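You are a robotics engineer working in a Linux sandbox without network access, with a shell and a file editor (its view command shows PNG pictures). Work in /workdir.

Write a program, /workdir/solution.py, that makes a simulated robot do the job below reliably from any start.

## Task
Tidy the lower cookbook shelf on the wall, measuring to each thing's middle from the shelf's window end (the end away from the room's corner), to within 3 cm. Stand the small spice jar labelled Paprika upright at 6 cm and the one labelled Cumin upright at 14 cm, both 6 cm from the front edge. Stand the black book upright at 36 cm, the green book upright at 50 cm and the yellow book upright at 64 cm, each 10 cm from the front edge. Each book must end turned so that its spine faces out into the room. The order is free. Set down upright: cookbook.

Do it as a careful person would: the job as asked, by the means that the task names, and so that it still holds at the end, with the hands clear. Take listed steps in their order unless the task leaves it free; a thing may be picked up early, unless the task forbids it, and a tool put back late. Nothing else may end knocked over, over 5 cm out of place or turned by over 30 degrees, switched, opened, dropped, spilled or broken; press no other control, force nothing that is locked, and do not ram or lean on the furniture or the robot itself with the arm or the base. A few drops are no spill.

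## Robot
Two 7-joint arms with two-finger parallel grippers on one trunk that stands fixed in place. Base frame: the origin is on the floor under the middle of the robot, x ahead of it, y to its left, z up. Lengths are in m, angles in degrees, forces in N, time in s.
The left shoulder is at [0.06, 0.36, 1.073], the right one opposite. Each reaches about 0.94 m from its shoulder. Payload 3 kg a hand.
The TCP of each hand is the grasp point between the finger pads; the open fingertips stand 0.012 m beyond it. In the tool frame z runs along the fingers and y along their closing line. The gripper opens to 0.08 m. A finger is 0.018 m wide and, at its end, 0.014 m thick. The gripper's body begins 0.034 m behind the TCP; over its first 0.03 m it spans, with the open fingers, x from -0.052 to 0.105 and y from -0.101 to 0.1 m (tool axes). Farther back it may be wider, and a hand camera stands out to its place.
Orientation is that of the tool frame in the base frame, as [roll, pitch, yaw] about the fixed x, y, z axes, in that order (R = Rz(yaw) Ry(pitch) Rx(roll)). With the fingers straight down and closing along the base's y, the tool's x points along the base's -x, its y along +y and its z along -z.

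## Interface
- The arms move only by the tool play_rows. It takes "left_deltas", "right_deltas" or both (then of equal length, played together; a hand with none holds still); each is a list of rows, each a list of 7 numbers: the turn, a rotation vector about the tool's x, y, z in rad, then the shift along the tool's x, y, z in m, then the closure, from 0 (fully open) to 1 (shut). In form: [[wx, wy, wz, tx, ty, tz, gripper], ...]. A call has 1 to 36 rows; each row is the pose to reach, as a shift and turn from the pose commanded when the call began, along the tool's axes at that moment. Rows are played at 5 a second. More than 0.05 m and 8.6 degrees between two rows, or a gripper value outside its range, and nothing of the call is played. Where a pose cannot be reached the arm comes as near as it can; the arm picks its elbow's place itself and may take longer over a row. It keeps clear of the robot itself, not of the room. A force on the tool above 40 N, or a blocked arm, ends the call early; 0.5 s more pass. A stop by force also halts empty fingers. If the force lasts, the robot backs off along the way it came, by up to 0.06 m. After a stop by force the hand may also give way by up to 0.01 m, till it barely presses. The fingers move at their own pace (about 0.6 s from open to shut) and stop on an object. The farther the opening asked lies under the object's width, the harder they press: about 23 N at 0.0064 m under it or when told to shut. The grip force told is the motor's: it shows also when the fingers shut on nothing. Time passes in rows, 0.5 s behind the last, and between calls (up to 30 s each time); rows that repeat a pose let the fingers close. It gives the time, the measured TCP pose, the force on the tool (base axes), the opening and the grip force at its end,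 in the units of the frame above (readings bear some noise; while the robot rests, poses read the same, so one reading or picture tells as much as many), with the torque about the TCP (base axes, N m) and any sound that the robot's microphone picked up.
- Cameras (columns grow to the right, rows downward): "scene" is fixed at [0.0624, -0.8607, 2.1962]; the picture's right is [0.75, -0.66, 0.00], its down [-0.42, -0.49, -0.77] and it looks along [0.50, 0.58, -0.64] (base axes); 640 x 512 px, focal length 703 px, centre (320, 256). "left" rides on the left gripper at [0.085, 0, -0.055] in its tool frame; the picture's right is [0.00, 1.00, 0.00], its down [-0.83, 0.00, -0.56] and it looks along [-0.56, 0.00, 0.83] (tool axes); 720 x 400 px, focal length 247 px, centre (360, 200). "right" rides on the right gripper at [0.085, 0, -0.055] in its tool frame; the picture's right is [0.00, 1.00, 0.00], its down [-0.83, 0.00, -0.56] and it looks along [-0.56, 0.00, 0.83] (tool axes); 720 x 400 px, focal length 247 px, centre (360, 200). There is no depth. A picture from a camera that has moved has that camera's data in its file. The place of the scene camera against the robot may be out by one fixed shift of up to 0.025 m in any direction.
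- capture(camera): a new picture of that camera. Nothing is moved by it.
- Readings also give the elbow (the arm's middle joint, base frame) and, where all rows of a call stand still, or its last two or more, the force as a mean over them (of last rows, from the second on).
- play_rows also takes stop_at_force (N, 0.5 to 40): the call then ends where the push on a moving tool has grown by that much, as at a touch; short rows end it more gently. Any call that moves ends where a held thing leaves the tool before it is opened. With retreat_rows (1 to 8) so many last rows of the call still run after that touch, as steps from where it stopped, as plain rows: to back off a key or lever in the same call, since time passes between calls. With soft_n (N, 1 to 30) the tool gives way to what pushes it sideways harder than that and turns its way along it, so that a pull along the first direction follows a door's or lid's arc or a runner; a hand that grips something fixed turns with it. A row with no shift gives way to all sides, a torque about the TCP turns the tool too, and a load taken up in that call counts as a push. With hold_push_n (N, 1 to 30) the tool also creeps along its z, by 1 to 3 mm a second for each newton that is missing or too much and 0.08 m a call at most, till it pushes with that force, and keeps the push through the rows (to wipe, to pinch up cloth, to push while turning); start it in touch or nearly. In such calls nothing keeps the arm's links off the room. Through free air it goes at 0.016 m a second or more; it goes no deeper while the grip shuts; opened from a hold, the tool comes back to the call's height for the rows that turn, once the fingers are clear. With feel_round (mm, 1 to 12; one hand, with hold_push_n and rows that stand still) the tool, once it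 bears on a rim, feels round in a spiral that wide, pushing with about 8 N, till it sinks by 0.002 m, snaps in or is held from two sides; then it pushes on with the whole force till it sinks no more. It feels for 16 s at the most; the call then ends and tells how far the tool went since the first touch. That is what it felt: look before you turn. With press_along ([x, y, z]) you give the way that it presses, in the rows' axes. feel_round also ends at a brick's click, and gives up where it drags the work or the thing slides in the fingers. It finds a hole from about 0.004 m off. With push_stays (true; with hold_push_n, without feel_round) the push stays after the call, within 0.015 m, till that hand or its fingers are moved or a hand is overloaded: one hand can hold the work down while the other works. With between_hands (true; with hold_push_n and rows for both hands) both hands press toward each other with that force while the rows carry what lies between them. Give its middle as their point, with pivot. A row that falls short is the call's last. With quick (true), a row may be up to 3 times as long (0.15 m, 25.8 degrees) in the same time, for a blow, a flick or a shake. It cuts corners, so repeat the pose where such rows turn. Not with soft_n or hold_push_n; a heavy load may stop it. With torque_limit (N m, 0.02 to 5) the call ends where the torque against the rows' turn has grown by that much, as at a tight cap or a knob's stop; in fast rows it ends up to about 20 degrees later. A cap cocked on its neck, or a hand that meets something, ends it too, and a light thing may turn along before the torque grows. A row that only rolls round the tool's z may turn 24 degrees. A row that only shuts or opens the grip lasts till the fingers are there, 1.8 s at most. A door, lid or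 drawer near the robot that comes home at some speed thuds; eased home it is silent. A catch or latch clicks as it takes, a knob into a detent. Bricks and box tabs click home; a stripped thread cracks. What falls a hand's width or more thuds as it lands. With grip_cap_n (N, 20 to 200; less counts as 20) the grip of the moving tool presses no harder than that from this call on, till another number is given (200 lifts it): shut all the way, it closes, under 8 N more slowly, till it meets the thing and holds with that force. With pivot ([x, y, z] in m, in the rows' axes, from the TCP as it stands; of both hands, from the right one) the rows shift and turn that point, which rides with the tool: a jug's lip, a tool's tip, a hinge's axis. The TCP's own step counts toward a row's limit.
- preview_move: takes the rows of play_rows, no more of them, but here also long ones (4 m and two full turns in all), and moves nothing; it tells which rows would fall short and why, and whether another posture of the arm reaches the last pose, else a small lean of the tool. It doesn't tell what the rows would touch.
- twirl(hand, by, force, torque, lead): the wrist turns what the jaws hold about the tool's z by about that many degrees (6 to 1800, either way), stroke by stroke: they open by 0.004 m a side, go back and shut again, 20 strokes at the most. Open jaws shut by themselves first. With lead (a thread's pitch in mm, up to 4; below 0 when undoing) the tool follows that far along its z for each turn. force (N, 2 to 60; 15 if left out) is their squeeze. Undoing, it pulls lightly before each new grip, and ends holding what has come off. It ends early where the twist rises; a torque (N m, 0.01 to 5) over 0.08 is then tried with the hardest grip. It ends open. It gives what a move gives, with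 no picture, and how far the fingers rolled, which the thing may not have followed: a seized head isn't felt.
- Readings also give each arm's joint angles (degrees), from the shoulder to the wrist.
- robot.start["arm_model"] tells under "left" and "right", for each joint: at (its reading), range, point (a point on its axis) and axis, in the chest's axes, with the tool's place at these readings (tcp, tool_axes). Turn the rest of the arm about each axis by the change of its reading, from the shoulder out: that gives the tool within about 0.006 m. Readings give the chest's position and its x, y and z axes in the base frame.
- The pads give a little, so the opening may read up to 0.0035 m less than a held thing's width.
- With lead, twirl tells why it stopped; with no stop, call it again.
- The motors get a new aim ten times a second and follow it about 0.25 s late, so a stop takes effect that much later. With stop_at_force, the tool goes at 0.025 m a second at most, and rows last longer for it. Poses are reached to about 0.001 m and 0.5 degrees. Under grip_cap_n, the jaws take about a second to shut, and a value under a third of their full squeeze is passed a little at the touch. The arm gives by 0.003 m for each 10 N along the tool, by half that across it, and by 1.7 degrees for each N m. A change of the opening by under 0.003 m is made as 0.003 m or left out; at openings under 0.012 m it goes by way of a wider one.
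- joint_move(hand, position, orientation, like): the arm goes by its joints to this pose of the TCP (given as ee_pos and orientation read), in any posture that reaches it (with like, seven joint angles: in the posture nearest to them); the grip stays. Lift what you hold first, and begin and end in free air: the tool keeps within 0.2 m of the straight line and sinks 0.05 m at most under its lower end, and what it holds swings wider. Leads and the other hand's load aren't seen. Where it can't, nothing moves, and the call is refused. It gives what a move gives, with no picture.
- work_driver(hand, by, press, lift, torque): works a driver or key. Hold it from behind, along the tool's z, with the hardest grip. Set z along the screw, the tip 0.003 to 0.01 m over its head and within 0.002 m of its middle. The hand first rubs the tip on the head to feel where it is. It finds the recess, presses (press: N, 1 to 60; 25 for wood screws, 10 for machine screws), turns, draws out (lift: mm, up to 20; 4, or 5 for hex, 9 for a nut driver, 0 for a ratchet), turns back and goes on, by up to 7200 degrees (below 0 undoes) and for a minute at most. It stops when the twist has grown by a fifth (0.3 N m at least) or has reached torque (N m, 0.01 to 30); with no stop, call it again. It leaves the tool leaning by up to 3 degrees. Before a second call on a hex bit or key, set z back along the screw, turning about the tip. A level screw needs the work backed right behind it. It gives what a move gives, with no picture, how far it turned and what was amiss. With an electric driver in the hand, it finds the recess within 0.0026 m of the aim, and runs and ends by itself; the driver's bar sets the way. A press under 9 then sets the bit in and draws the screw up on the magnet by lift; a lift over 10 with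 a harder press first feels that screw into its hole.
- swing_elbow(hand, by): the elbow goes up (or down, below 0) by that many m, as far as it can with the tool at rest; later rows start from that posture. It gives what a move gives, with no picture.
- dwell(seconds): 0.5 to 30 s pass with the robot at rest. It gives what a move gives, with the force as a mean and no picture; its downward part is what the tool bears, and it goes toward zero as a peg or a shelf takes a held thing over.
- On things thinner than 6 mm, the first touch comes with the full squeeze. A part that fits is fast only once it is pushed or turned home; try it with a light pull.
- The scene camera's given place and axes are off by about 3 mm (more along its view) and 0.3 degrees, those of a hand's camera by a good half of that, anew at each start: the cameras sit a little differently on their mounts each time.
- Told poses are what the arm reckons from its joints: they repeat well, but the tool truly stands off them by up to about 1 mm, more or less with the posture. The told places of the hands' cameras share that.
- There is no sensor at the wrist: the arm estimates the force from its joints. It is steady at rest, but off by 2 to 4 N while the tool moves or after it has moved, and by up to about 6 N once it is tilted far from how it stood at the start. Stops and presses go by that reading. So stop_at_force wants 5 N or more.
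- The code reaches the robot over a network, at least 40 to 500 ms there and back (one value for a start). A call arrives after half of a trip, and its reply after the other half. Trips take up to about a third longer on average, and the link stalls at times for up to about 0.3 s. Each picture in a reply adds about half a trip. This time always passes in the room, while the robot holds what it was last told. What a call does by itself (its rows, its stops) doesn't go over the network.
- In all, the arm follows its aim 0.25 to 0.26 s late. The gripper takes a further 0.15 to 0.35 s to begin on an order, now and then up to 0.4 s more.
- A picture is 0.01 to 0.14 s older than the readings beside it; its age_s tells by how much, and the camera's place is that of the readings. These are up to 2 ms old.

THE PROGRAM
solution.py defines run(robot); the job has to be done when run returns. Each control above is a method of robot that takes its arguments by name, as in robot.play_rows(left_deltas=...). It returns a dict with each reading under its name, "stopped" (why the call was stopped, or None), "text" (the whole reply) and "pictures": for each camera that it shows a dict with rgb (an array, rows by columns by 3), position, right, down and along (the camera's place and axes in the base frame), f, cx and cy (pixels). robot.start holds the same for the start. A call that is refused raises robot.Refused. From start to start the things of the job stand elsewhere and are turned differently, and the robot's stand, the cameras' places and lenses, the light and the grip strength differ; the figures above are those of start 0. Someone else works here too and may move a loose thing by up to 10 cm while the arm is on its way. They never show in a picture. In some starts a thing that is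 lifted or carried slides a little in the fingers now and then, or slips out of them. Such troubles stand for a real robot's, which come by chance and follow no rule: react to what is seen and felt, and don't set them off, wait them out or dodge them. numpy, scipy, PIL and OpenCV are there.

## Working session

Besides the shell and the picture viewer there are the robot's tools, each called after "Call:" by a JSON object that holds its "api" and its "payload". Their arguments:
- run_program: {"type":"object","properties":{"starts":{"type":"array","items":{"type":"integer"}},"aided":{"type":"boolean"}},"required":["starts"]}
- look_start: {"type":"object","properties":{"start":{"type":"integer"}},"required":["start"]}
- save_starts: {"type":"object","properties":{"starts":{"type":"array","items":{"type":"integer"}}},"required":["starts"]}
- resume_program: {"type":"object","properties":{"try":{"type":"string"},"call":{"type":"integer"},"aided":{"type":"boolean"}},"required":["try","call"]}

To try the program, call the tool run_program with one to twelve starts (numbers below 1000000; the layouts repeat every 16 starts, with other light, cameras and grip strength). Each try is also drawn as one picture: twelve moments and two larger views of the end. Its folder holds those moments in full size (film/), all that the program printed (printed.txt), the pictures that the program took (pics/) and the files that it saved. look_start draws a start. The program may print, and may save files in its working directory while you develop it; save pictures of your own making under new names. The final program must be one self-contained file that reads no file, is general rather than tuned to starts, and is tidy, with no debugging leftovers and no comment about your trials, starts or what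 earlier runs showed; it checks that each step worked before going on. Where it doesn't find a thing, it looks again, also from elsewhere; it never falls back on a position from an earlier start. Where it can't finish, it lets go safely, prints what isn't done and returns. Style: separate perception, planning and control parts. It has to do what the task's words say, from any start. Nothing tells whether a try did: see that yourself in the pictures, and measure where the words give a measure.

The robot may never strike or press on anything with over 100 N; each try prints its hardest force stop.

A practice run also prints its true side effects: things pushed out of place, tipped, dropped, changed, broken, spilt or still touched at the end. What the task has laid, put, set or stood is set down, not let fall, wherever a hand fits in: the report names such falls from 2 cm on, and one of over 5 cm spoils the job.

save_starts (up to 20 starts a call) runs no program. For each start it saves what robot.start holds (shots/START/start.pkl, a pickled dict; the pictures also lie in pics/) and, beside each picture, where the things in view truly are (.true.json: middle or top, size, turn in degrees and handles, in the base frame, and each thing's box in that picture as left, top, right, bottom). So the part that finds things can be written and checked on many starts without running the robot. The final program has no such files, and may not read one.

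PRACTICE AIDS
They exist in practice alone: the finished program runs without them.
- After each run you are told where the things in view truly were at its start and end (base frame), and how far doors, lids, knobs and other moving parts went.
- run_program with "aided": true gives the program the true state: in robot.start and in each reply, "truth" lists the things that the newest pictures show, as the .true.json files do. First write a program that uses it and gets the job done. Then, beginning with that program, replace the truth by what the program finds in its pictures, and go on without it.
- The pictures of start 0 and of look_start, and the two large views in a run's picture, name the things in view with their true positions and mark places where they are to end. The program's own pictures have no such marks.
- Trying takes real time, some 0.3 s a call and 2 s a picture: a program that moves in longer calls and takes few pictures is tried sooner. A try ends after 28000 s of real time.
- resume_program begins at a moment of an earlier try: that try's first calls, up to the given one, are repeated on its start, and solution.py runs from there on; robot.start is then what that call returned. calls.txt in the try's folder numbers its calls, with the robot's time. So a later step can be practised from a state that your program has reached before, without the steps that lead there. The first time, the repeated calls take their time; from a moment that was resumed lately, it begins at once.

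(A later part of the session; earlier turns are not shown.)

Call:
{"api": "save_starts", "payload": {"starts": [16,17,18,19,20,21,22,23,24,25,26,27,28,29,30,31,37,53,69,85]}}

```text
shots/16: start.pkl, pics/000_scene.true.json, pics/000_right.true.json, pics/000_left.true.json
shots/17: start.pkl, pics/000_scene.true.json, pics/000_right.true.json, pics/000_left.true.json
shots/18: start.pkl, pics/000_scene.true.json, pics/000_right.true.json, pics/000_left.true.json
shots/19: start.pkl, pics/000_scene.true.json, pics/000_right.true.json, pics/000_left.true.json
shots/20: start.pkl, pics/000_scene.true.json, pics/000_right.true.json, pics/000_left.true.json
shots/21: start.pkl, pics/000_scene.true.json, pics/000_right.true.json, pics/000_left.true.json
shots/22: start.pkl, pics/000_scene.true.json, pics/000_right.true.json, pics/000_left.true.json
shots/23: start.pkl, pics/000_scene.true.json, pics/000_right.true.json, pics/000_left.true.json
shots/24: start.pkl, pics/000_scene.true.json, pics/000_right.true.json, pics/000_left.true.json
shots/25: start.pkl, pics/000_scene.true.json, pics/000_right.true.json, pics/000_left.true.json
shots/26: start.pkl, pics/000_scene.true.json, pics/000_right.true.json, pics/000_left.true.json
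shots/27: start.pkl, pics/000_scene.true.json, pics/000_right.true.json, pics/000_left.true.json
shots/28: start.pkl, pics/000_scene.true.json, pics/000_right.true.json, pics/000_left.true.json
shots/29: start.pkl, pics/000_scene.true.json, pics/000_right.true.json, pics/000_left.true.json
shots/30: start.pkl, pics/000_scene.true.json, pics/000_right.true.json, pics/000_left.true.json
shots/31: start.pkl, pics/000_scene.true.json, pics/000_right.true.json, pics/000_left.true.json
shots/37: start.pkl, pics/000_scene.true.json, pics/000_right.true.json, pics/000_left.true.json
shots/53: start.pkl, pics/000_scene.true.json, pics/000_right.true.json, pics/000_left.true.json
shots/69: start.pkl, pics/000_scene.true.json, pics/000_right.true.json, pics/000_left.true.json
shots/85: start.pkl, pics/000_scene.true.json, pics/000_right.true.json, pics/000_left.true.json
```

Call:
{"api": "look_start", "payload": {"start": 5}}

```text
t: 0.0
left_ee_pos: [0.2538, 0.322, 1.405]
left_orientation: [-180.0, 0.1, -180.0]
left_contact_force: [0.0, 0.0, 0.0]
left_torque: [0.0, 0.0, 0.0]
left_grip_width: 0.0799
left_grip_force: 0.1
left_joint angles: [1.4, -48.2, 3.3, 107.4, 2.9, 120.6, 5.1]
left_elbow: [-0.1209, 0.36, 1.345]
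right_ee_pos: [0.452, -0.3597, 1.4051]
right_orientation: [180.0, 0.0, -180.0]
right_contact_force: [0.0, 0.0, 0.0]
right_torque: [0.0, 0.0, 0.0]
right_grip_width: 0.0799
right_grip_force: 0.0
right_joint angles: [4.4, -19.2, -3.1, 88.4, -1.1, 110.8, 1.1]
right_elbow: [0.0342, -0.3661, 1.3988]
chest position: [0.0, -0.0001, 1.073]
chest axes: [[1.0, 0.0, 0.0], [0.0, 1.0, 0.0], [0.0, 0.0, 1.0]]
pictures: runs/003_start5/pics/000_scene.png, runs/003_start5/pics/000_right.png, runs/003_start5/pics/000_left.png
```

View /workdir/runs/003_start5/pics/000_scene.png

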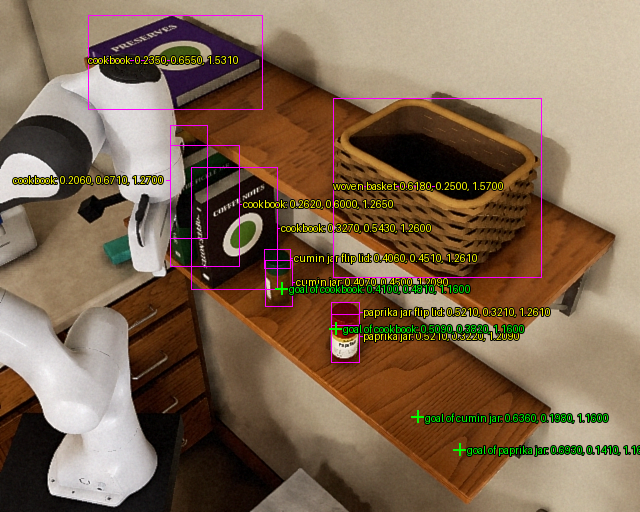

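```bash
cd /workdir; python3 -c "
import json,pickle
for i in [0,16,1,17,5,21,37,53,69,85,6,22,11,27]:
    s=pickle.load(open(f'shots/{i}/start.pkl','rb'))
    p=s['pictures']['scene']
    print('==',i,p['position'],p['along'],p['f'],s['pictures']['left']['f'],s['left_ee_pos'],s['right_ee_pos'], [ (t['name'][:5],t.get('centre',t.get('top'))) for t in json.load(open(f'shots/{i}/pics/000_scene.true.json'))['things'] if t['name'] in ('cumin jar','paprika jar','lower cookbook shelf')])
import numpy as np, cv2
ims=[]
for i in (5,21,3,9,6,12):
    s=pickle.load(open(f'shots/{i}/start.pkl','rb'))
    ims.append(np.hstack([s['pictures'][c]['rgb'][:,:,::-1] for c in ('right','left')]))
cv2.imwrite('view/hands.png',cv2.resize(np.vstack(ims[:1]+ims[2:5]),None,fx=0.85,fy=0.85,interpolation=cv2.INTER_AREA))
"
```

```text
== 0 [ 0.0624 -0.8607  2.1962] [ 0.5023  0.578  -0.6431] 703.4 246.7 [0.3744, 0.1706, 1.4263] [0.311, -0.1266, 1.4656] [('papri', [0.673, -0.189, 1.209]), ('lower', [0.74, -0.01, 1.16]), ('cumin', [0.657, -0.11, 1.209])]
== 16 [0.3064 0.4342 2.1045] [ 0.2717 -0.4009 -0.8749] 675.5 246.7 [0.4403, 0.2038, 1.4185] [0.4355, -0.2131, 1.4259] [('papri', [0.673, -0.189, 1.209]), ('lower', [0.74, -0.01, 1.16]), ('cumin', [0.657, -0.11, 1.209])]
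== 1 [0.2692 0.467  2.118 ] [ 0.361  -0.3891 -0.8475] 703.4 246.7 [0.3722, 0.1724, 1.4497] [0.3949, -0.1134, 1.4124] [('papri', [0.756, -0.207, 1.209]), ('lower', [0.79, 0.04, 1.16]), ('cumin', [0.757, 0.031, 1.209])]
== 17 [0.3799 0.5065 2.1133] [ 0.2449 -0.414  -0.8767] 659.5 246.7 [0.4293, 0.2257, 1.4159] [0.4417, -0.2015, 1.3797] [('papri', [0.756, -0.207, 1.209]), ('lower', [0.79, 0.04, 1.16]), ('cumin', [0.757, 0.031, 1.209])]
== 5 [ 0.4855 -0.452   2.0979] [-0.0046  0.7403 -0.6723] 703.4 246.7 [0.2538, 0.322, 1.405] [0.452, -0.3597, 1.4051] [('papri', [0.521, 0.322, 1.209]), ('lower', [0.46, 0.445, 1.16]), ('cumin', [0.407, 0.45, 1.209])]
== 21 [ 0.9174 -1.203   2.2286] [-0.2362  0.8282 -0.5082] 703.4 246.7 [0.2589, 0.3186, 1.4263] [0.4521, -0.3601, 1.4264] [('papri', [0.521, 0.322, 1.209]), ('lower', [0.46, 0.445, 1.16]), ('cumin', [0.407, 0.45, 1.209])]
== 37 [ 0.8579 -0.833   2.056 ] [-0.288   0.7853 -0.548 ] 703.4 246.7 [0.2374, 0.3349, 1.4261] [0.4518, -0.3601, 1.4262] [('papri', [0.521, 0.322, 1.209]), ('lower', [0.46, 0.445, 1.16]), ('cumin', [0.407, 0.45, 1.209])]
== 53 [ 0.5406 -0.5458  1.9894] [-0.064   0.8126 -0.5792] 703.4 246.7 [0.2354, 0.3365, 1.4189] [0.4518, -0.3599, 1.4191] [('papri', [0.521, 0.322, 1.209]), ('lower', [0.46, 0.445, 1.16]), ('cumin', [0.407, 0.45, 1.209])]
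== 69 [ 0.9679 -0.9223  1.7652] [-0.3939  0.861  -0.3217] 703.4 246.7 [0.2753, 0.3046, 1.4058] [0.4518, -0.3598, 1.4059] [('papri', [0.521, 0.322, 1.209]), ('lower', [0.46, 0.445, 1.16]), ('cumin', [0.407, 0.45, 1.209])]
== 85 [ 0.4066 -0.5993  1.9423] [ 0.0526  0.8519 -0.5211] 703.4 246.7 [0.2782, 0.3015, 1.4686] [0.3403, -0.3607, 1.469] [('papri', [0.521, 0.322, 1.209]), ('lower', [0.46, 0.445, 1.16]), ('cumin', [0.407, 0.45, 1.209])]
== 6 [0.3775 0.786  1.8158] [ 0.2703 -0.6889 -0.6725] 703.4 246.7 [0.3762, 0.165, 1.4239] [0.3136, -0.1233, 1.4639] [('papri', [0.593, -0.227, 1.209]), ('lower', [0.64, -0.01, 1.16]), ('cumin', [0.595, -0.089, 1.209])]
== 22 [ 0.613  -0.9356  1.4733] [-0.0754  0.9497 -0.3039] 703.4 246.7 [0.3146, 0.1182, 1.4751] [0.4456, -0.1902, 1.4023] [('papri', [0.593, -0.227, 1.209]), ('lower', [0.64, -0.01, 1.16]), ('cumin', [0.595, -0.089, 1.209])]
== 11 [ 0.1472 -0.5808  1.8903] [ 0.5917  0.5841 -0.5556] 703.4 246.7 [0.2974, 0.1548, 1.4833] [0.3196, -0.1031, 1.4558] [('papri', [0.688, 0.025, 1.209]), ('lower', [0.74, 0.09, 1.16]), ('cumin', [0.68, 0.191, 1.209])]
== 27 [ 0.3206 -0.5415  2.0066] [ 0.4349  0.5649 -0.7012] 703.4 246.7 [0.3348, 0.2383, 1.4657] [0.4043, -0.0723, 1.4064] [('papri', [0.688, 0.025, 1.209]), ('lower', [0.74, 0.09, 1.16]), ('cumin', [0.68, 0.191, 1.209])]
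```

View /workdir/view/hands.png

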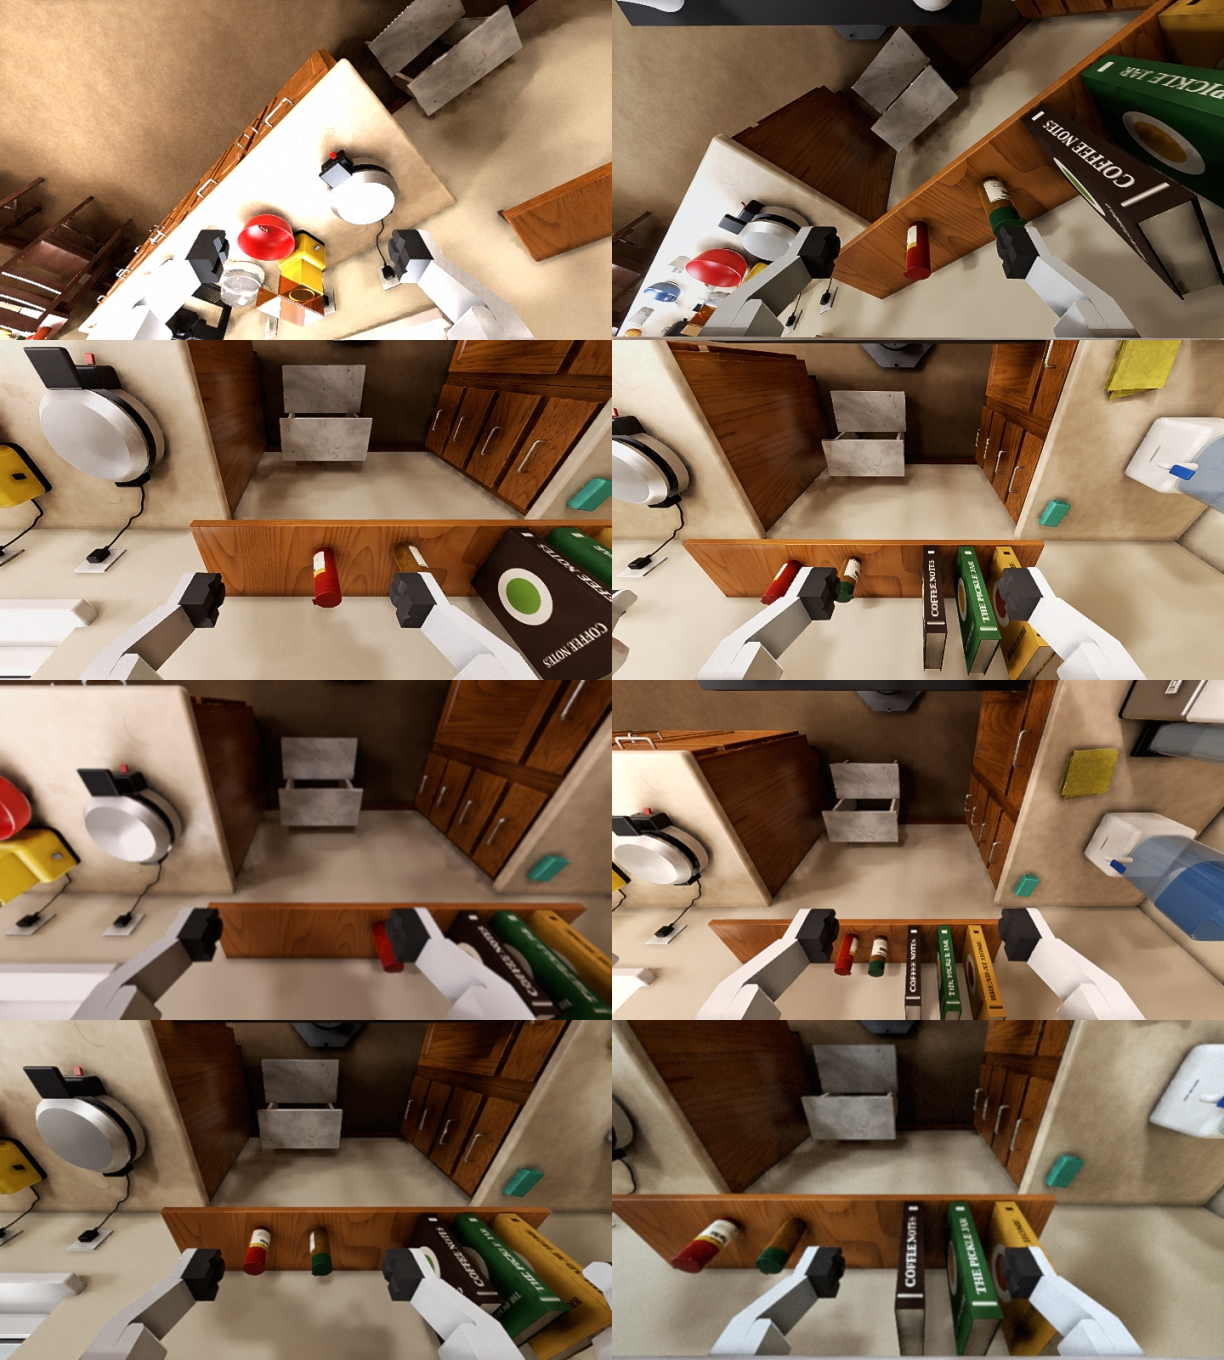

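```bash
mkdir -p /workdir/dev; cd /workdir; cat > dev/kin.py <<'EOF'
import numpy as np
from scipy.spatial.transform import Rotation as Rot

def pose(R, p):
    T = np.eye(4); T[:3,:3] = R; T[:3,3] = p
    return T

class Arm:
    def __init__(self, model, chest_p, chest_axes):
        C = np.array(chest_axes, float).T
        self.at = np.radians(model['at'])
        self.lo, self.hi = np.radians(model['range']).T
        self.point = np.array(model['point']) @ C.T + chest_p
        ax = np.array(model['axis']) @ C.T
        self.axis = ax / np.linalg.norm(ax, axis=1, keepdims=True)
        R = Rot.from_matrix(C @ np.array(model['tool_axes']).T).as_matrix()
        self.tool = pose(R, C @ model['tcp'] + chest_p)
        self.K = np.array([np.cross(np.eye(3), a) for a in self.axis])
        self.K2 = self.K @ self.K
    def links(self, q):
        d = np.atleast_2d(q) - self.at
        n = len(d)
        R = np.broadcast_to(np.eye(3), (n,3,3)); p = np.zeros((n,3))
        Rs, ps = [], []
        for i in range(7):
            r = np.eye(3) + np.sin(d[:,i])[:,None,None]*self.K[i] + (1-np.cos(d[:,i]))[:,None,None]*self.K2[i]
            t = self.point[i] - r @ self.point[i]
            p = p + (R @ t[...,None])[...,0]
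            R = R @ r
            Rs.append(R); ps.append(p)
        return np.stack(Rs,1), np.stack(ps,1)
    def fk(self, q):
        R, p = self.links(q)
        return R[:,6] @ self.tool[:3,:3], R[:,6] @ self.tool[:3,3] + p[:,6]
    def ik(self, T, q0, iters=80, pull=0.05):
        q = np.array(np.atleast_2d(q0), float)
        T = np.broadcast_to(T, (len(q),4,4))
        mid, half = (self.lo+self.hi)/2, (self.hi-self.lo)/2
        for it in range(iters+1):
            R, p = self.links(q)
            Rt = R[:,6] @ self.tool[:3,:3]; pt = R[:,6] @ self.tool[:3,3] + p[:,6]
            e = np.concatenate([T[:,:3,3]-pt, 0.25*Rot.from_matrix(T[:,:3,:3] @ Rt.transpose(0,2,1)).as_rotvec()],1)
            if it == iters: break
            ax = np.einsum('nkij,kj->nki', R, self.axis); on = np.einsum('nkij,kj->nki', R, self.point) + p
            J = np.concatenate([np.cross(ax, pt[:,None]-on), 0.25*ax], 2).transpose(0,2,1)
            s = (q-mid)/half
            Jp = J.transpose(0,2,1) @ np.linalg.inv(J @ J.transpose(0,2,1) + 4e-4*np.eye(6))
            z = -pull*(s+6*s**7) if it < iters-12 else 0*s
            dq = (Jp @ (e - (J @ z[...,None])[...,0])[...,None])[...,0] + z
            dq *= np.minimum(1, 0.4/np.maximum(1e-9,np.abs(dq).max(1)))[:,None]
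            q = np.clip(q+dq, self.lo+0.03, self.hi-0.03)
        return q, np.linalg.norm(e,axis=1)

def tool_R(yaw, pitch, roll=0):
    """fingers along heading yaw, pitched down, camera on top"""
    base = np.array([[0,0,1],[0,-1,0],[1,0,0]], float)
    return Rot.from_euler('xyz',[roll,pitch,yaw],degrees=True).as_matrix() @ base
EOF
cat > dev/t1.py <<'EOF'
import pickle, sys, numpy as np
sys.path.insert(0,'dev')
from kin import *
np.set_printoptions(precision=0, suppress=True, linewidth=200)
s=pickle.load(open('shots/0/start.pkl','rb'))
arms={h:Arm(s['arm_model'][h], np.array(s['chest position']), s['chest axes']) for h in ('left','right')}
print(np.linalg.det(tool_R(0,0)))
rng=np.random.default_rng(0)
for name,(cx,cy,yaw) in dict(a=(0.74,-0.01,0),near=(0.64,-0.01,0),far=(0.84,-0.01,0),turn=(0.46,0.445,45)).items():
    Rs=Rot.from_euler('z',yaw,degrees=True).as_matrix(); o=np.array([cx,cy,1.16])-Rs@[0.11,0.44,0]
    for h,a in arms.items():
        for pitch,z in ((0,0.11),(20,0.185),(45,0.185)):
            out=[]
            for x,y in ((-0.05,0.78),(0.04,0.78),(-0.05,0.6),(0.04,0.6),(-0.05,0.36),(0.04,0.36)):
                T=pose(Rs@tool_R(0,pitch), o+Rs@[x,y,z])
                q,e=a.ik(T, rng.uniform(a.lo,a.hi,(60,7)))
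                m=np.degrees(np.minimum(q-a.lo,a.hi-q).min(1)); m[e>1e-3]=-1
                out.append(m.max())
            print(name,h,pitch,np.array(out))
EOF
time python3 dev/t1.py
```

```text
1.0
a left 0 [20. 15. 35. 30. 61. 59.]
a left 20 [41. 45. 49. 57. 77. 76.]
a left 45 [53. 60. 60. 65. 77. 58.]
a right 0 [42. -1. 61. 68. 44. 38.]
a right 20 [-1. -1. 80. 64. 54. 61.]
a right 45 [-1. -1. 63. 27. 65. 69.]
near left 0 [19. 21. 26. 36. 53. 64.]
near left 20 [27. 40. 36. 48. 66. 76.]
near left 45 [40. 51. 49. 59. 78. 78.]
near right 0 [61. 44. 63. 64. 31. 44.]
near right 20 [33. -1. 76. 81. 42. 53.]
near right 45 [-1. -1. 78. 65. 54. 64.]
far left 0 [15. 13. 30. 29. 61. 62.]
far left 20 [47. 59. 58. 56. 74. 51.]
far left 45 [60. 52. 67. 67. 54. -1.]
far right 0 [-1. -1. 67. 52. 39. 40.]
far right 20 [-1. -1. 63. -1. 60. 66.]
far right 45 [-1. -1. -1. -1. 72. 64.]
turn left 0 [-1. 13. -1. 11. 19. 20.]
turn left 20 [14. 10.  7. 14. 35. 36.]
turn left 45 [ 9. 17. 17. 27. 47. 49.]
turn right 0 [-1. -1. 58. 43. 28. 33.]
turn right 20 [-1. -1. 57. -1. 53. 61.]
turn right 45 [-1. -1. -1. -1. 69. 45.]
real	0m5.237s
user	0m5.330s
sys	0m0.044s
```

```bash
cd /workdir; cat > dev/ctl.py <<'EOF'
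def tcp(rep, h):
    return pose(Rot.from_euler('xyz', rep[h+'_orientation'], degrees=True).as_matrix(), rep[h+'_ee_pos'])
class Ctl:
    def __init__(s, robot):
        s.r = robot; s.rep = robot.start; s.grip = {'left':0,'right':0}
        s.arms = {h:Arm(s.rep['arm_model'][h], np.array(s.rep['chest position']), s.rep['chest axes']) for h in ('left','right')}
        s.cmd = {h: tcp(s.rep,h) for h in s.arms}
    def show(s, tag, h):
        r = s.rep
        print(tag, 't',r['t'], r[h+'_ee_pos'], r[h+'_orientation'], 'F', r[h+'_contact_force'], 'T', r[h+'_torque'], 'w', r[h+'_grip_width'], r[h+'_grip_force'], r[h+'_joint angles'], r['stopped'], list(r.get('pictures',{})))
    def jump(s, h, T):
        a = s.arms[h]; q0 = np.radians(s.rep[h+'_joint angles'])
        q,e = a.ik(T, np.vstack([q0, np.random.default_rng(0).uniform(a.lo,a.hi,(60,7))]))
        c = np.linalg.norm(q-q0,axis=1) - 3*np.minimum(np.minimum(q-a.lo,a.hi-q).min(1),0.6) + 1e3*(e>1e-3)
        q = q[c.argmin()]
        print('like', np.degrees(q).round())
        s.rep = s.r.joint_move(hand=h, position=T[:3,3].tolist(), orientation=Rot.from_matrix(T[:3,:3]).as_euler('xyz',degrees=True).tolist(), like=np.degrees(q).tolist())
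        s.cmd[h] = T; s.show('jump',h)
    def line(s, h, T, grip=None, step=0.02, extra=0, **kw):
        if grip is not None: s.grip[h] = grip
        D = np.linalg.inv(s.cmd[h]) @ T
        rv = Rot.from_matrix(D[:3,:3]).as_rotvec()
        n = int(max(1, np.ceil(np.linalg.norm(D[:3,3])/step), np.ceil(np.linalg.norm(rv)/0.1)))
        rows = [[*(rv*k/n), *(D[:3,3]*k/n), s.grip[h]] for k in list(range(1,n+1))+[n]*extra]
        s.rep = s.r.play_rows(**{h+'_deltas':[[float(v) for v in r] for r in rows]}, **kw)
        s.cmd[h] = tcp(s.rep,h) if s.rep['stopped'] else T
        s.show('line',h)
    def truth(s, names=('cookbook',)):
        r = s.r.capture(camera='scene')
        for t in r['truth']:
            if t['name'] in names and t['centre'][2]<1.45: print('    ', t['name'], t['centre'], t['yaw'], t['tilt'], t['foot_top_z'])
EOF
cat > dev/e1.py <<'EOF'
def run(robot):
    c = Ctl(robot)
    print(robot.start['truth'][:2])
    h='left'
    o = np.array([0.63,-0.45,1.16])
    P = lambda x,y,z,p,yaw=0: pose(tool_R(yaw,p), o+[x,y,z])
    c.jump(h, P(-0.16,0.65,0.2,0))
    print(c.rep['text'])
    r = robot.capture(camera='left'); print(r.keys(), r['text'])
    for y,z,p,d in ((0.603,0.11,0,0.028),(0.603,0.18,30,0.022),(0.779,0.2,30,0.022),(0.779,0.12,0,0.028)):
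        print('-----',y,z,p)
        c.line(h,P(-0.06,y,z,p),0.15)
        c.line(h,P(0.005+d,y,z,p),0.15,step=0.01, extra=2)
        c.line(h,c.cmd[h],1.0,extra=3)
        c.truth()
        c.line(h,P(0.005+d,y,z+0.015,p),step=0.004,extra=3)
        c.truth()
        c.line(h,P(0.005+d,y-0.02,z+0.015,p),step=0.01,extra=3)
        c.truth()
        c.line(h,P(0.005+d,y,z+0.015,p),step=0.01,extra=3)
        c.line(h,P(0.005+d,y,z+0.001,p),step=0.004,extra=3)
        c.truth()
        c.line(h,c.cmd[h],0.15,extra=3)
        c.line(h,P(-0.06,y,z,p),0.15)
        c.truth()
    print(c.rep['text'])
EOF
cat dev/kin.py dev/ctl.py dev/e1.py > solution.py
```

```text
(no output)
```

Call:
{"api": "run_program", "payload": {"starts": [0], "aided": true}}

```text
start 0: the program ran to its end; ended at 95 s after 58 calls; force stops 0; side effects: none; picture: runs/004_start0/film.png
truly, at the start (base frame, m): paprika jar middle [0.673, -0.189, 1.209], turned -150.0 degrees; lower cookbook shelf top [0.74, -0.01, 1.16], turned 90.0 degrees; cumin jar middle [0.657, -0.11, 1.209], turned -140.0 degrees; cookbook middle [0.715, 0.153, 1.26], turned -90.0 degrees; cookbook middle [0.71, 0.239, 1.265], turned -90.0 degrees; cookbook middle [0.72, 0.329, 1.27], turned -90.0 degrees; cookbook middle [0.729, 0.297, 1.531], turned -88.0 degrees; cumin jar flip lid middle [0.656, -0.109, 1.261], turned to -0.0 degrees (shut 0.0, open 125.0); paprika jar flip lid middle [0.673, -0.188, 1.261], turned to -0.0 degrees (shut 0.0, open 125.0); woven basket middle [0.714, -0.26, 1.57], turned -90.0 degrees
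truly, at the end (base frame, m): paprika jar middle [0.673, -0.189, 1.209], turned -150.0 degrees; lower cookbook shelf top [0.74, -0.01, 1.16], turned 90.0 degrees; cumin jar middle [0.657, -0.11, 1.209], turned -140.0 degrees; cookbook middle [0.712, 0.152, 1.26], turned -90.0 degrees; cookbook middle [0.71, 0.239, 1.265], turned -90.0 degrees; cookbook middle [0.716, 0.328, 1.27], turned -90.0 degrees; cookbook middle [0.729, 0.297, 1.531], turned -88.0 degrees; cumin jar flip lid middle [0.656, -0.109, 1.261], turned to -0.0 degrees (shut 0.0, open 125.0); paprika jar flip lid middle [0.673, -0.188, 1.261], turned to -0.0 degrees (shut 0.0, open 125.0); woven basket middle [0.714, -0.26, 1.57], turned -90.0 degrees
truly, parts that move: cumin jar flip lid turns from 0 (shut) to 125 (open) degrees: -0 at the start, -0 to -0 on the way, -0 at the end; paprika jar flip lid turns from 0 (shut) to 125 (open) degrees: -0 at the start, -0 to -0 on the way, -0 at the end
.16, 1.38]
line t 82.7 [0.6633, 0.3294, 1.2935] [176.9, -89.5, 3.2] F [-0.1, 0.6, -10.5] T [-0.05, -0.26, -0.23] w 0.0359 23.2 [75.4, -39.6, -62.8, 124.7, -145.5, 29.1, -66.9] None []
     cookbook [0.712, 0.152, 1.26] -90.0 0 [1.16, 1.36]
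     cookbook [0.71, 0.239, 1.265] -90.0 0 [1.16, 1.37]
     cookbook [0.714, 0.329, 1.278] -90.0 6 [1.16, 1.396]
line t 85.2 [0.6631, 0.3092, 1.2943] [176.0, -89.8, 4.2] F [-0.1, -0.8, -8.7] T [0.08, -0.21, 0.17] w 0.0359 23.2 [76.9, -38.6, -62.0, 125.1, -144.3, 31.5, -66.7] None []
     cookbook [0.712, 0.152, 1.26] -90.0 0 [1.16, 1.36]
     cookbook [0.71, 0.239, 1.265] -90.0 0 [1.16, 1.37]
     cookbook [0.714, 0.308, 1.278] -90.0 6 [1.16, 1.396]
line t 87.6 [0.6629, 0.329, 1.295] [121.6, -89.9, 58.4] F [-2.4, -1.7, -7.0] T [-0.09, -0.55, -0.03] w 0.0359 23.2 [75.7, -40.0, -62.8, 124.7, -146.2, 29.4, -66.6] None []
line t 89.8 [0.6629, 0.329, 1.2812] [-167.5, -90.0, -12.3] F [-2.7, -0.1, -7.0] T [0.02, -0.8, 0.24] w 0.0359 23.0 [76.7, -41.2, -64.0, 126.3, -148.4, 31.4, -65.6] None []
     cookbook [0.712, 0.152, 1.26] -90.0 0 [1.16, 1.36]
     cookbook [0.71, 0.239, 1.265] -90.0 0 [1.16, 1.37]
     cookbook [0.716, 0.328, 1.27] -90.0 0 [1.16, 1.38]
line t 92.3 [0.6629, 0.3288, 1.2812] [-166.7, -90.0, -13.0] F [-1.3, -1.3, -3.5] T [0.02, -0.71, 0.22] w 0.0679 0.1 [76.7, -41.1, -63.9, 126.3, -148.4, 31.5, -65.6] None []
line t 94.1 [0.57, 0.3286, 1.2804] [-154.8, -90.0, -24.9] F [1.3, -1.7, -2.8] T [0.15, -0.55, 0.07] w 0.0679 0.1 [59.1, -50.9, -48.3, 142.4, -142.8, 33.3, -70.2] None []
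     cookbook [0.712, 0.152, 1.26] -90.0 0 [1.16, 1.36]
     cookbook [0.71, 0.239, 1.265] -90.0 0 [1.16, 1.37]
     cookbook [0.716, 0.328, 1.27] -90.0 0 [1.16, 1.38]
t: 94.1
left_ee_pos: [0.57, 0.3286, 1.2804]
left_orientation: [-154.8, -90.0, -24.9]
left_contact_force: [1.3, -1.7, -2.8]
left_torque: [0.15, -0.55, 0.07]
left_grip_width: 0.0679
left_grip_force: 0.1
left_joint angles: [59.1, -50.9, -48.3, 142.4, -142.8, 33.3, -70.2]
left_elbow: [0.0049, 0.5721, 1.3149]
right_ee_pos: [0.3114, -0.1267, 1.4656]
right_orientation: [179.9, 0.1, 180.0]
right_contact_force: [-0.4, 0.2, 2.7]
right_torque: [0.01, 0.02, -0.04]
right_grip_width: 0.08
right_grip_force: 0.0
right_joint angles: [30.7, -19.6, 7.7, 77.2, 3.1, 122.1, 39.6]
right_elbow: [0.0289, -0.365, 1.398]
left joints allow a turn about the tool's z of: [190.0, -230.0]
chest position: [-0.0, 0.0001, 1.073]
chest axes: [[1.0, 0.0, -0.0001], [0.0, 1.0, 0.0001], [0.0001, -0.0001, 1.0]]
```

```bash
cd /workdir; ls runs/004_start0 runs/004_start0/pics | head -40; cut -c1-190 runs/004_start0/printed.txt | grep -v "0.71, 0.239" | sed -n '2,4p;24,200p' | head -95
```

```text
runs/004_start0:
calls.txt
film
film.png
pics
printed.txt
solution.py

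runs/004_start0/pics:
000_left.json
000_left.png
000_right.json
000_right.png
000_scene.json
000_scene.png
002_left.json
002_left.png
008_scene.json
008_scene.png
010_scene.json
010_scene.png
012_scene.json
012_scene.png
015_scene.json
015_scene.png
018_scene.json
018_scene.png
023_scene.json
023_scene.png
025_scene.json
025_scene.png
027_scene.json
027_scene.png
030_scene.json
030_scene.png
033_scene.json
033_scene.png
038_scene.json
038_scene.png
040_scene.json
like [  15.  -47.    3.  143. -107.   18.  -70.]
chest axes: [[1.0, 0.0, -0.0001], [0.0, 1.0, 0.0], [0.0001, 0.0, 1.0]]
dict_keys(['stopped', 'text', 'taken', 'truth', 'pictures']) taken
----- 0.603 0.11 0
line t 6.4 [0.5704, 0.1531, 1.2706] [-29.1, -90.0, -151.0] F [-0.1, -0.7, -2.0] T [0.01, -0.51, -0.04] w 0.0679 0.0 [19.5, -23.8, 4.9, 135.1, -128.3, 31.2, -45.2] None []
line t 9.7 [0.6632, 0.1534, 1.27] [-81.0, -90.0, -99.0] F [-1.7, -2.0, -1.2] T [-0.03, -0.42, 0.06] w 0.0679 0.1 [18.4, -8.5, 2.0, 119.7, -134.2, 29.0, -41.7] None []
line t 11.7 [0.6631, 0.1536, 1.27] [142.0, -90.0, 37.8] F [-1.8, -2.4, -1.0] T [-0.03, -0.45, 0.28] w 0.0359 23.4 [18.4, -8.5, 2.0, 119.7, -134.1, 29.0, -41.8] None []
     cookbook [0.715, 0.152, 1.26] -90.0 0 [1.16, 1.36]
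     cookbook [0.72, 0.329, 1.27] -90.0 0 [1.16, 1.38]
line t 14.4 [0.6635, 0.1527, 1.2837] [173.4, -89.6, 6.5] F [0.8, -0.7, -9.5] T [-0.05, -0.35, -0.24] w 0.0359 22.0 [18.1, -8.8, 1.9, 118.2, -131.8, 27.1, -44.4] None []
     cookbook [0.716, 0.151, 1.268] -90.0 6 [1.16, 1.375]
     cookbook [0.72, 0.329, 1.27] -90.0 0 [1.16, 1.38]
line t 16.8 [0.6629, 0.133, 1.2847] [-145.7, -89.9, -34.1] F [-1.8, 0.7, -7.3] T [0.06, -0.36, -0.04] w 0.0359 22.8 [18.8, -7.8, 3.4, 117.5, -128.9, 29.2, -46.8] None []
     cookbook [0.715, 0.132, 1.268] -90.0 6 [1.16, 1.376]
     cookbook [0.72, 0.329, 1.27] -90.0 0 [1.16, 1.38]
line t 19.4 [0.6629, 0.1528, 1.2851] [174.2, -90.0, 5.7] F [-1.4, -2.3, -7.3] T [-0.05, -0.58, -0.04] w 0.0359 23.4 [18.0, -8.9, 2.0, 118.3, -132.3, 27.3, -43.9] None []
line t 21.6 [0.6625, 0.1529, 1.2716] [8.7, -89.7, 171.3] F [-2.7, 1.2, -2.7] T [-0.1, -0.58, -0.15] w 0.0359 23.1 [18.2, -8.6, 2.2, 119.7, -134.4, 29.1, -41.4] None []
     cookbook [0.717, 0.152, 1.26] -90.0 0 [1.16, 1.361]
     cookbook [0.72, 0.329, 1.27] -90.0 0 [1.16, 1.38]
line t 24.5 [0.6625, 0.1529, 1.2714] [7.8, -89.7, 172.2] F [-1.0, 0.6, -2.8] T [-0.05, -0.64, -0.12] w 0.0679 0.0 [18.2, -8.6, 2.2, 119.8, -134.5, 29.2, -41.4] None []
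line t 26.5 [0.5695, 0.1528, 1.2702] [-81.5, -89.8, -98.6] F [-1.2, -0.4, -1.2] T [0.09, -0.49, -0.05] w 0.0679 0.0 [18.8, -24.0, 5.5, 135.2, -128.4, 30.9, -45.1] None []
     cookbook [0.717, 0.152, 1.26] -90.0 0 [1.16, 1.36]
     cookbook [0.72, 0.329, 1.27] -90.0 0 [1.16, 1.38]
----- 0.603 0.18 30
line t 29.0 [0.5704, 0.1527, 1.3399] [179.5, -59.9, 0.5] F [-1.6, -0.3, -0.7] T [-0.02, -0.47, 0.04] w 0.0679 0.0 [28.5, -24.9, -3.8, 126.0, -48.9, 30.2, -123.3] None []
line t 32.0 [0.657, 0.1529, 1.3398] [179.5, -60.1, 0.5] F [0.5, 0.6, 0.1] T [-0.1, -0.29, -0.02] w 0.0679 0.1 [27.7, -11.0, -7.4, 113.4, -46.1, 25.9, -127.4] None []
line t 34.0 [0.6569, 0.153, 1.3395] [180.0, -59.8, 0.1] F [1.2, 1.3, 0.2] T [-0.1, 0.0, -0.17] w 0.0359 22.9 [27.9, -11.0, -7.5, 113.3, -45.6, 26.3, -128.1] None []
     cookbook [0.717, 0.152, 1.26] -90.0 0 [1.16, 1.36]
     cookbook [0.72, 0.329, 1.27] -90.0 0 [1.16, 1.38]
line t 36.7 [0.6576, 0.1532, 1.3535] [-179.9, -59.4, 0.1] F [-0.9, 2.1, -7.7] T [-0.2, -0.18, -0.19] w 0.0359 22.8 [28.5, -10.9, -7.7, 111.4, -43.1, 28.2, -130.7] None []
     cookbook [0.71, 0.152, 1.267] -90.0 5 [1.16, 1.374]
     cookbook [0.72, 0.329, 1.27] -90.0 0 [1.16, 1.38]
line t 39.2 [0.6573, 0.1328, 1.3541] [-179.7, -59.7, -0.1] F [-0.1, 1.1, -7.7] T [-0.05, -0.43, 0.0] w 0.0359 23.0 [28.8, -9.6, -6.0, 109.7, -44.9, 29.6, -128.0] None []
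     cookbook [0.709, 0.132, 1.267] -90.0 6 [1.16, 1.375]
     cookbook [0.72, 0.329, 1.27] -90.0 0 [1.16, 1.38]
line t 41.6 [0.657, 0.1529, 1.3545] [179.9, -59.6, 0.1] F [-0.4, -1.8, -6.8] T [0.04, -0.4, 0.03] w 0.0359 22.3 [28.4, -11.0, -7.5, 111.4, -43.2, 27.9, -130.6] None []
line t 43.9 [0.6552, 0.1529, 1.3443] [179.9, -60.4, 0.1] F [-4.5, 2.1, 0.5] T [-0.06, -0.61, -0.03] w 0.0359 23.1 [27.5, -11.3, -7.1, 113.2, -46.1, 26.2, -127.7] None []
     cookbook [0.714, 0.152, 1.262] -90.0 1 [1.16, 1.364]
     cookbook [0.72, 0.329, 1.27] -90.0 0 [1.16, 1.38]
line t 46.8 [0.6553, 0.153, 1.3443] [179.9, -60.4, 0.1] F [-1.6, 0.0, 0.0] T [-0.04, -0.33, 0.02] w 0.0679 0.0 [27.5, -11.3, -7.1, 113.2, -46.0, 26.2, -127.8] None []
line t 48.7 [0.5702, 0.1526, 1.3393] [179.7, -59.9, 0.3] F [-0.2, 0.1, -2.8] T [-0.01, -0.52, -0.01] w 0.0679 0.1 [27.9, -25.0, -3.3, 126.1, -48.6, 30.1, -123.5] None []
     cookbook [0.712, 0.152, 1.26] -90.0 0 [1.16, 1.36]
     cookbook [0.72, 0.329, 1.27] -90.0 0 [1.16, 1.38]
----- 0.779 0.2 30
line t 51.7 [0.5695, 0.3286, 1.3604] [179.6, -59.9, 0.2] F [-0.3, 0.7, -0.8] T [-0.06, -0.33, -0.08] w 0.0679 0.1 [31.1, -36.2, -23.2, 132.0, -41.6, 25.7, -147.1] None []
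line t 54.7 [0.657, 0.329, 1.3602] [179.7, -59.9, 0.3] F [-1.0, -0.8, -0.8] T [-0.11, -0.42, 0.07] w 0.0679 0.1 [37.2, -20.7, -31.3, 119.6, -35.0, 20.7, -152.1] None []
line t 56.8 [0.6568, 0.3291, 1.3602] [-179.8, -60.0, 0.0] F [1.1, -0.6, -1.6] T [-0.07, -0.15, 0.26] w 0.0359 22.4 [36.9, -20.6, -31.0, 119.6, -35.5, 20.6, -151.7] None []
     cookbook [0.712, 0.152, 1.26] -90.0 0 [1.16, 1.36]
     cookbook [0.72, 0.328, 1.27] -90.0 0 [1.16, 1.38]
line t 59.5 [0.6586, 0.3291, 1.3708] [-179.8, -59.6, 0.0] F [0.0, -0.7, -19.2] T [-0.06, -0.65, 0.02] w 0.0359 23.5 [37.9, -20.6, -31.3, 117.8, -34.1, 22.7, -153.2] None []
     cookbook [0.712, 0.152, 1.26] -90.0 0 [1.16, 1.36]
     cookbook [0.716, 0.328, 1.275] -90.0 4 [1.16, 1.391]
line t 62.0 [0.6583, 0.3145, 1.3704] [178.0, -59.8, 2.3] F [-0.9, 8.0, -21.2] T [-0.72, -0.29, -0.01] w 0.0363 23.1 [37.1, -19.9, -29.4, 117.6, -35.0, 22.7, -149.9] None []
     cookbook [0.712, 0.152, 1.26] -90.0 0 [1.16, 1.36]
     cookbook [0.716, 0.313, 1.275] -89.0 4 [1.16, 1.391]
line t 64.5 [0.6577, 0.3245, 1.3705] [-178.0, -59.7, -2.2] F [-3.3, -6.0, -18.4] T [0.3, -0.14, -0.13] w 0.0363 22.7 [37.8, -20.5, -30.9, 117.9, -34.6, 22.6, -153.4] None []
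line t 66.7 [0.6545, 0.3289, 1.3681] [179.9, -61.0, 0.0] F [-4.8, 0.9, 1.1] T [0.02, -0.65, 0.02] w 0.0359 22.9 [36.6, -21.1, -30.7, 119.4, -35.7, 20.3, -151.7] None []
     cookbook [0.712, 0.152, 1.26] -90.0 0 [1.16, 1.36]
     cookbook [0.714, 0.328, 1.274] -90.0 3 [1.16, 1.388]
line t 69.6 [0.6547, 0.3288, 1.3682] [179.9, -60.9, 0.0] F [-1.2, 1.2, -1.6] T [-0.04, -0.55, -0.19] w 0.0679 0.1 [36.6, -21.1, -30.6, 119.3, -35.7, 20.4, -151.7] None []
line t 71.4 [0.5698, 0.3298, 1.3598] [179.8, -60.3, 0.2] F [1.1, -1.5, -2.8] T [0.01, -0.39, 0.08] w 0.0679 0.1 [30.6, -36.2, -23.0, 132.3, -42.2, 25.0, -146.7] None []
     cookbook [0.712, 0.152, 1.26] -90.0 0 [1.16, 1.36]
     cookbook [0.71, 0.328, 1.27] -90.0 0 [1.16, 1.38]
----- 0.779 0.12 0
line t 74.7 [0.5695, 0.3284, 1.2801] [19.6, -89.7, 160.5] F [-0.4, -0.4, -3.2] T [-0.01, -0.59, -0.03] w 0.0679 0.2 [59.4, -51.3, -48.6, 142.5, -143.4, 33.4, -70.1] None []
line t 78.0 [0.6625, 0.3289, 1.2802] [-167.4, -90.0, -12.5] F [-3.8, -1.2, -2.8] T [-0.06, -0.51, -0.15] w 0.0679 0.2 [76.5, -40.9, -63.9, 126.4, -148.8, 31.3, -65.0] None []
line t 80.0 [0.6627, 0.3286, 1.2803] [-169.0, -90.0, -10.9] F [-1.5, -1.1, -1.5] T [0.01, -0.21, -0.13] w 0.0359 22.6 [76.6, -40.8, -63.9, 126.4, -148.8, 31.3, -65.0] None []
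     cookbook [0.712, 0.152, 1.26] -90.0 0 [1.16, 1.36]
     cookbook [0.714, 0.328, 1.27] -90.0 0 [1.16, 1.38]
line t 82.7 [0.6633, 0.3294, 1.2935] [176.9, -89.5, 3.2] F [-0.1, 0.6, -10.5] T [-0.05, -0.26, -0.23] w 0.0359 23.2 [75.4, -39.6, -62.8, 124.7, -145.5, 29.1, -66.9] None []
     cookbook [0.712, 0.152, 1.26] -90.0 0 [1.16, 1.36]
     cookbook [0.714, 0.329, 1.278] -90.0 6 [1.16, 1.396]
line t 85.2 [0.6631, 0.3092, 1.2943] [176.0, -89.8, 4.2] F [-0.1, -0.8, -8.7] T [0.08, -0.21, 0.17] w 0.0359 23.2 [76.9, -38.6, -62.0, 125.1, -144.3, 31.5, -66.7] None []
     cookbook [0.712, 0.152, 1.26] -90.0 0 [1.16, 1.36]
     cookbook [0.714, 0.308, 1.278] -90.0 6 [1.16, 1.396]
line t 87.6 [0.6629, 0.329, 1.295] [121.6, -89.9, 58.4] F [-2.4, -1.7, -7.0] T [-0.09, -0.55, -0.03] w 0.0359 23.2 [75.7, -40.0, -62.8, 124.7, -146.2, 29.4, -66.6] None []
line t 89.8 [0.6629, 0.329, 1.2812] [-167.5, -90.0, -12.3] F [-2.7, -0.1, -7.0] T [0.02, -0.8, 0.24] w 0.0359 23.0 [76.7, -41.2, -64.0, 126.3, -148.4, 31.4, -65.6] None []
     cookbook [0.712, 0.152, 1.26] -90.0 0 [1.16, 1.36]
     cookbook [0.716, 0.328, 1.27] -90.0 0 [1.16, 1.38]
line t 92.3 [0.6629, 0.3288, 1.2812] [-166.7, -90.0, -13.0] F [-1.3, -1.3, -3.5] T [0.02, -0.71, 0.22] w 0.0679 0.1 [76.7, -41.1, -63.9, 126.3, -148.4, 31.5, -65.6] None []
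line t 94.1 [0.57, 0.3286, 1.2804] [-154.8, -90.0, -24.9] F [1.3, -1.7, -2.8] T [0.15, -0.55, 0.07] w 0.0679 0.1 [59.1, -50.9, -48.3, 142.4, -142.8, 33.3, -70.2] None []
     cookbook [0.712, 0.152, 1.26] -90.0 0 [1.16, 1.36]
     cookbook [0.716, 0.328, 1.27] -90.0 0 [1.16, 1.38]
t: 94.1
left_ee_pos: [0.57, 0.3286, 1.2804]
left_orientation: [-154.8, -90.0, -24.9]
left_contact_force: [1.3, -1.7, -2.8]
left_torque: [0.15, -0.55, 0.07]
left_grip_width: 0.0679
left_grip_force: 0.1
left_joint angles: [59.1, -50.9, -48.3, 142.4, -142.8, 33.3, -70.2]
left_elbow: [0.0049, 0.5721, 1.3149]
right_ee_pos: [0.3114, -0.1267, 1.4656]
```

View /workdir/runs/004_start0/film.png

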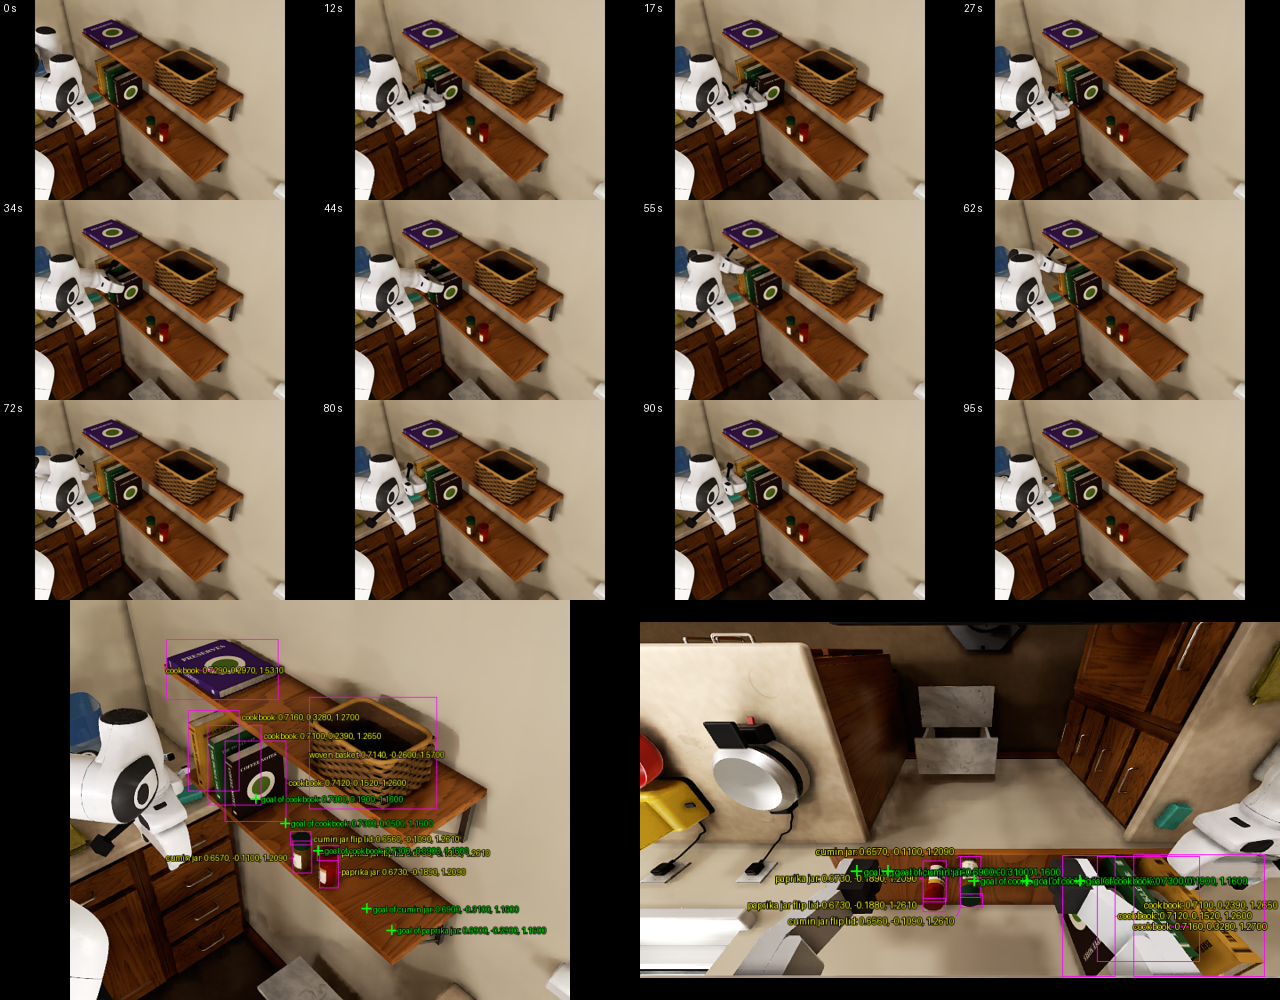

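```bash
cd /workdir; ls runs/004_start0/film; python3 -c "
import cv2,glob,numpy as np
f=sorted(glob.glob('runs/004_start0/film/*'))
ims=[cv2.imread(x) for x in f]
print([i.shape for i in ims])
a=np.hstack([cv2.resize(ims[k][50:300,40:300],None,fx=2.5,fy=2.5,interpolation=cv2.INTER_CUBIC) for k in (7,9)])
b=cv2.imread('runs/004_start0/pics/002_left.png')
b=np.hstack([b,np.zeros((400,a.shape[1]-720,3),np.uint8)])
cv2.imwrite('view/a.png',np.vstack([a,b]))
"
```

```text
00_0s.png
01_12s.png
02_17s.png
03_27s.png
04_34s.png
05_44s.png
06_55s.png
07_62s.png
08_72s.png
09_80s.png
10_90s.png
11_95s.png
[(400, 640, 3), (400, 640, 3), (400, 640, 3), (400, 640, 3), (400, 640, 3), (400, 640, 3), (400, 640, 3), (400, 640, 3), (400, 640, 3), (400, 640, 3), (400, 640, 3), (400, 640, 3)]
```

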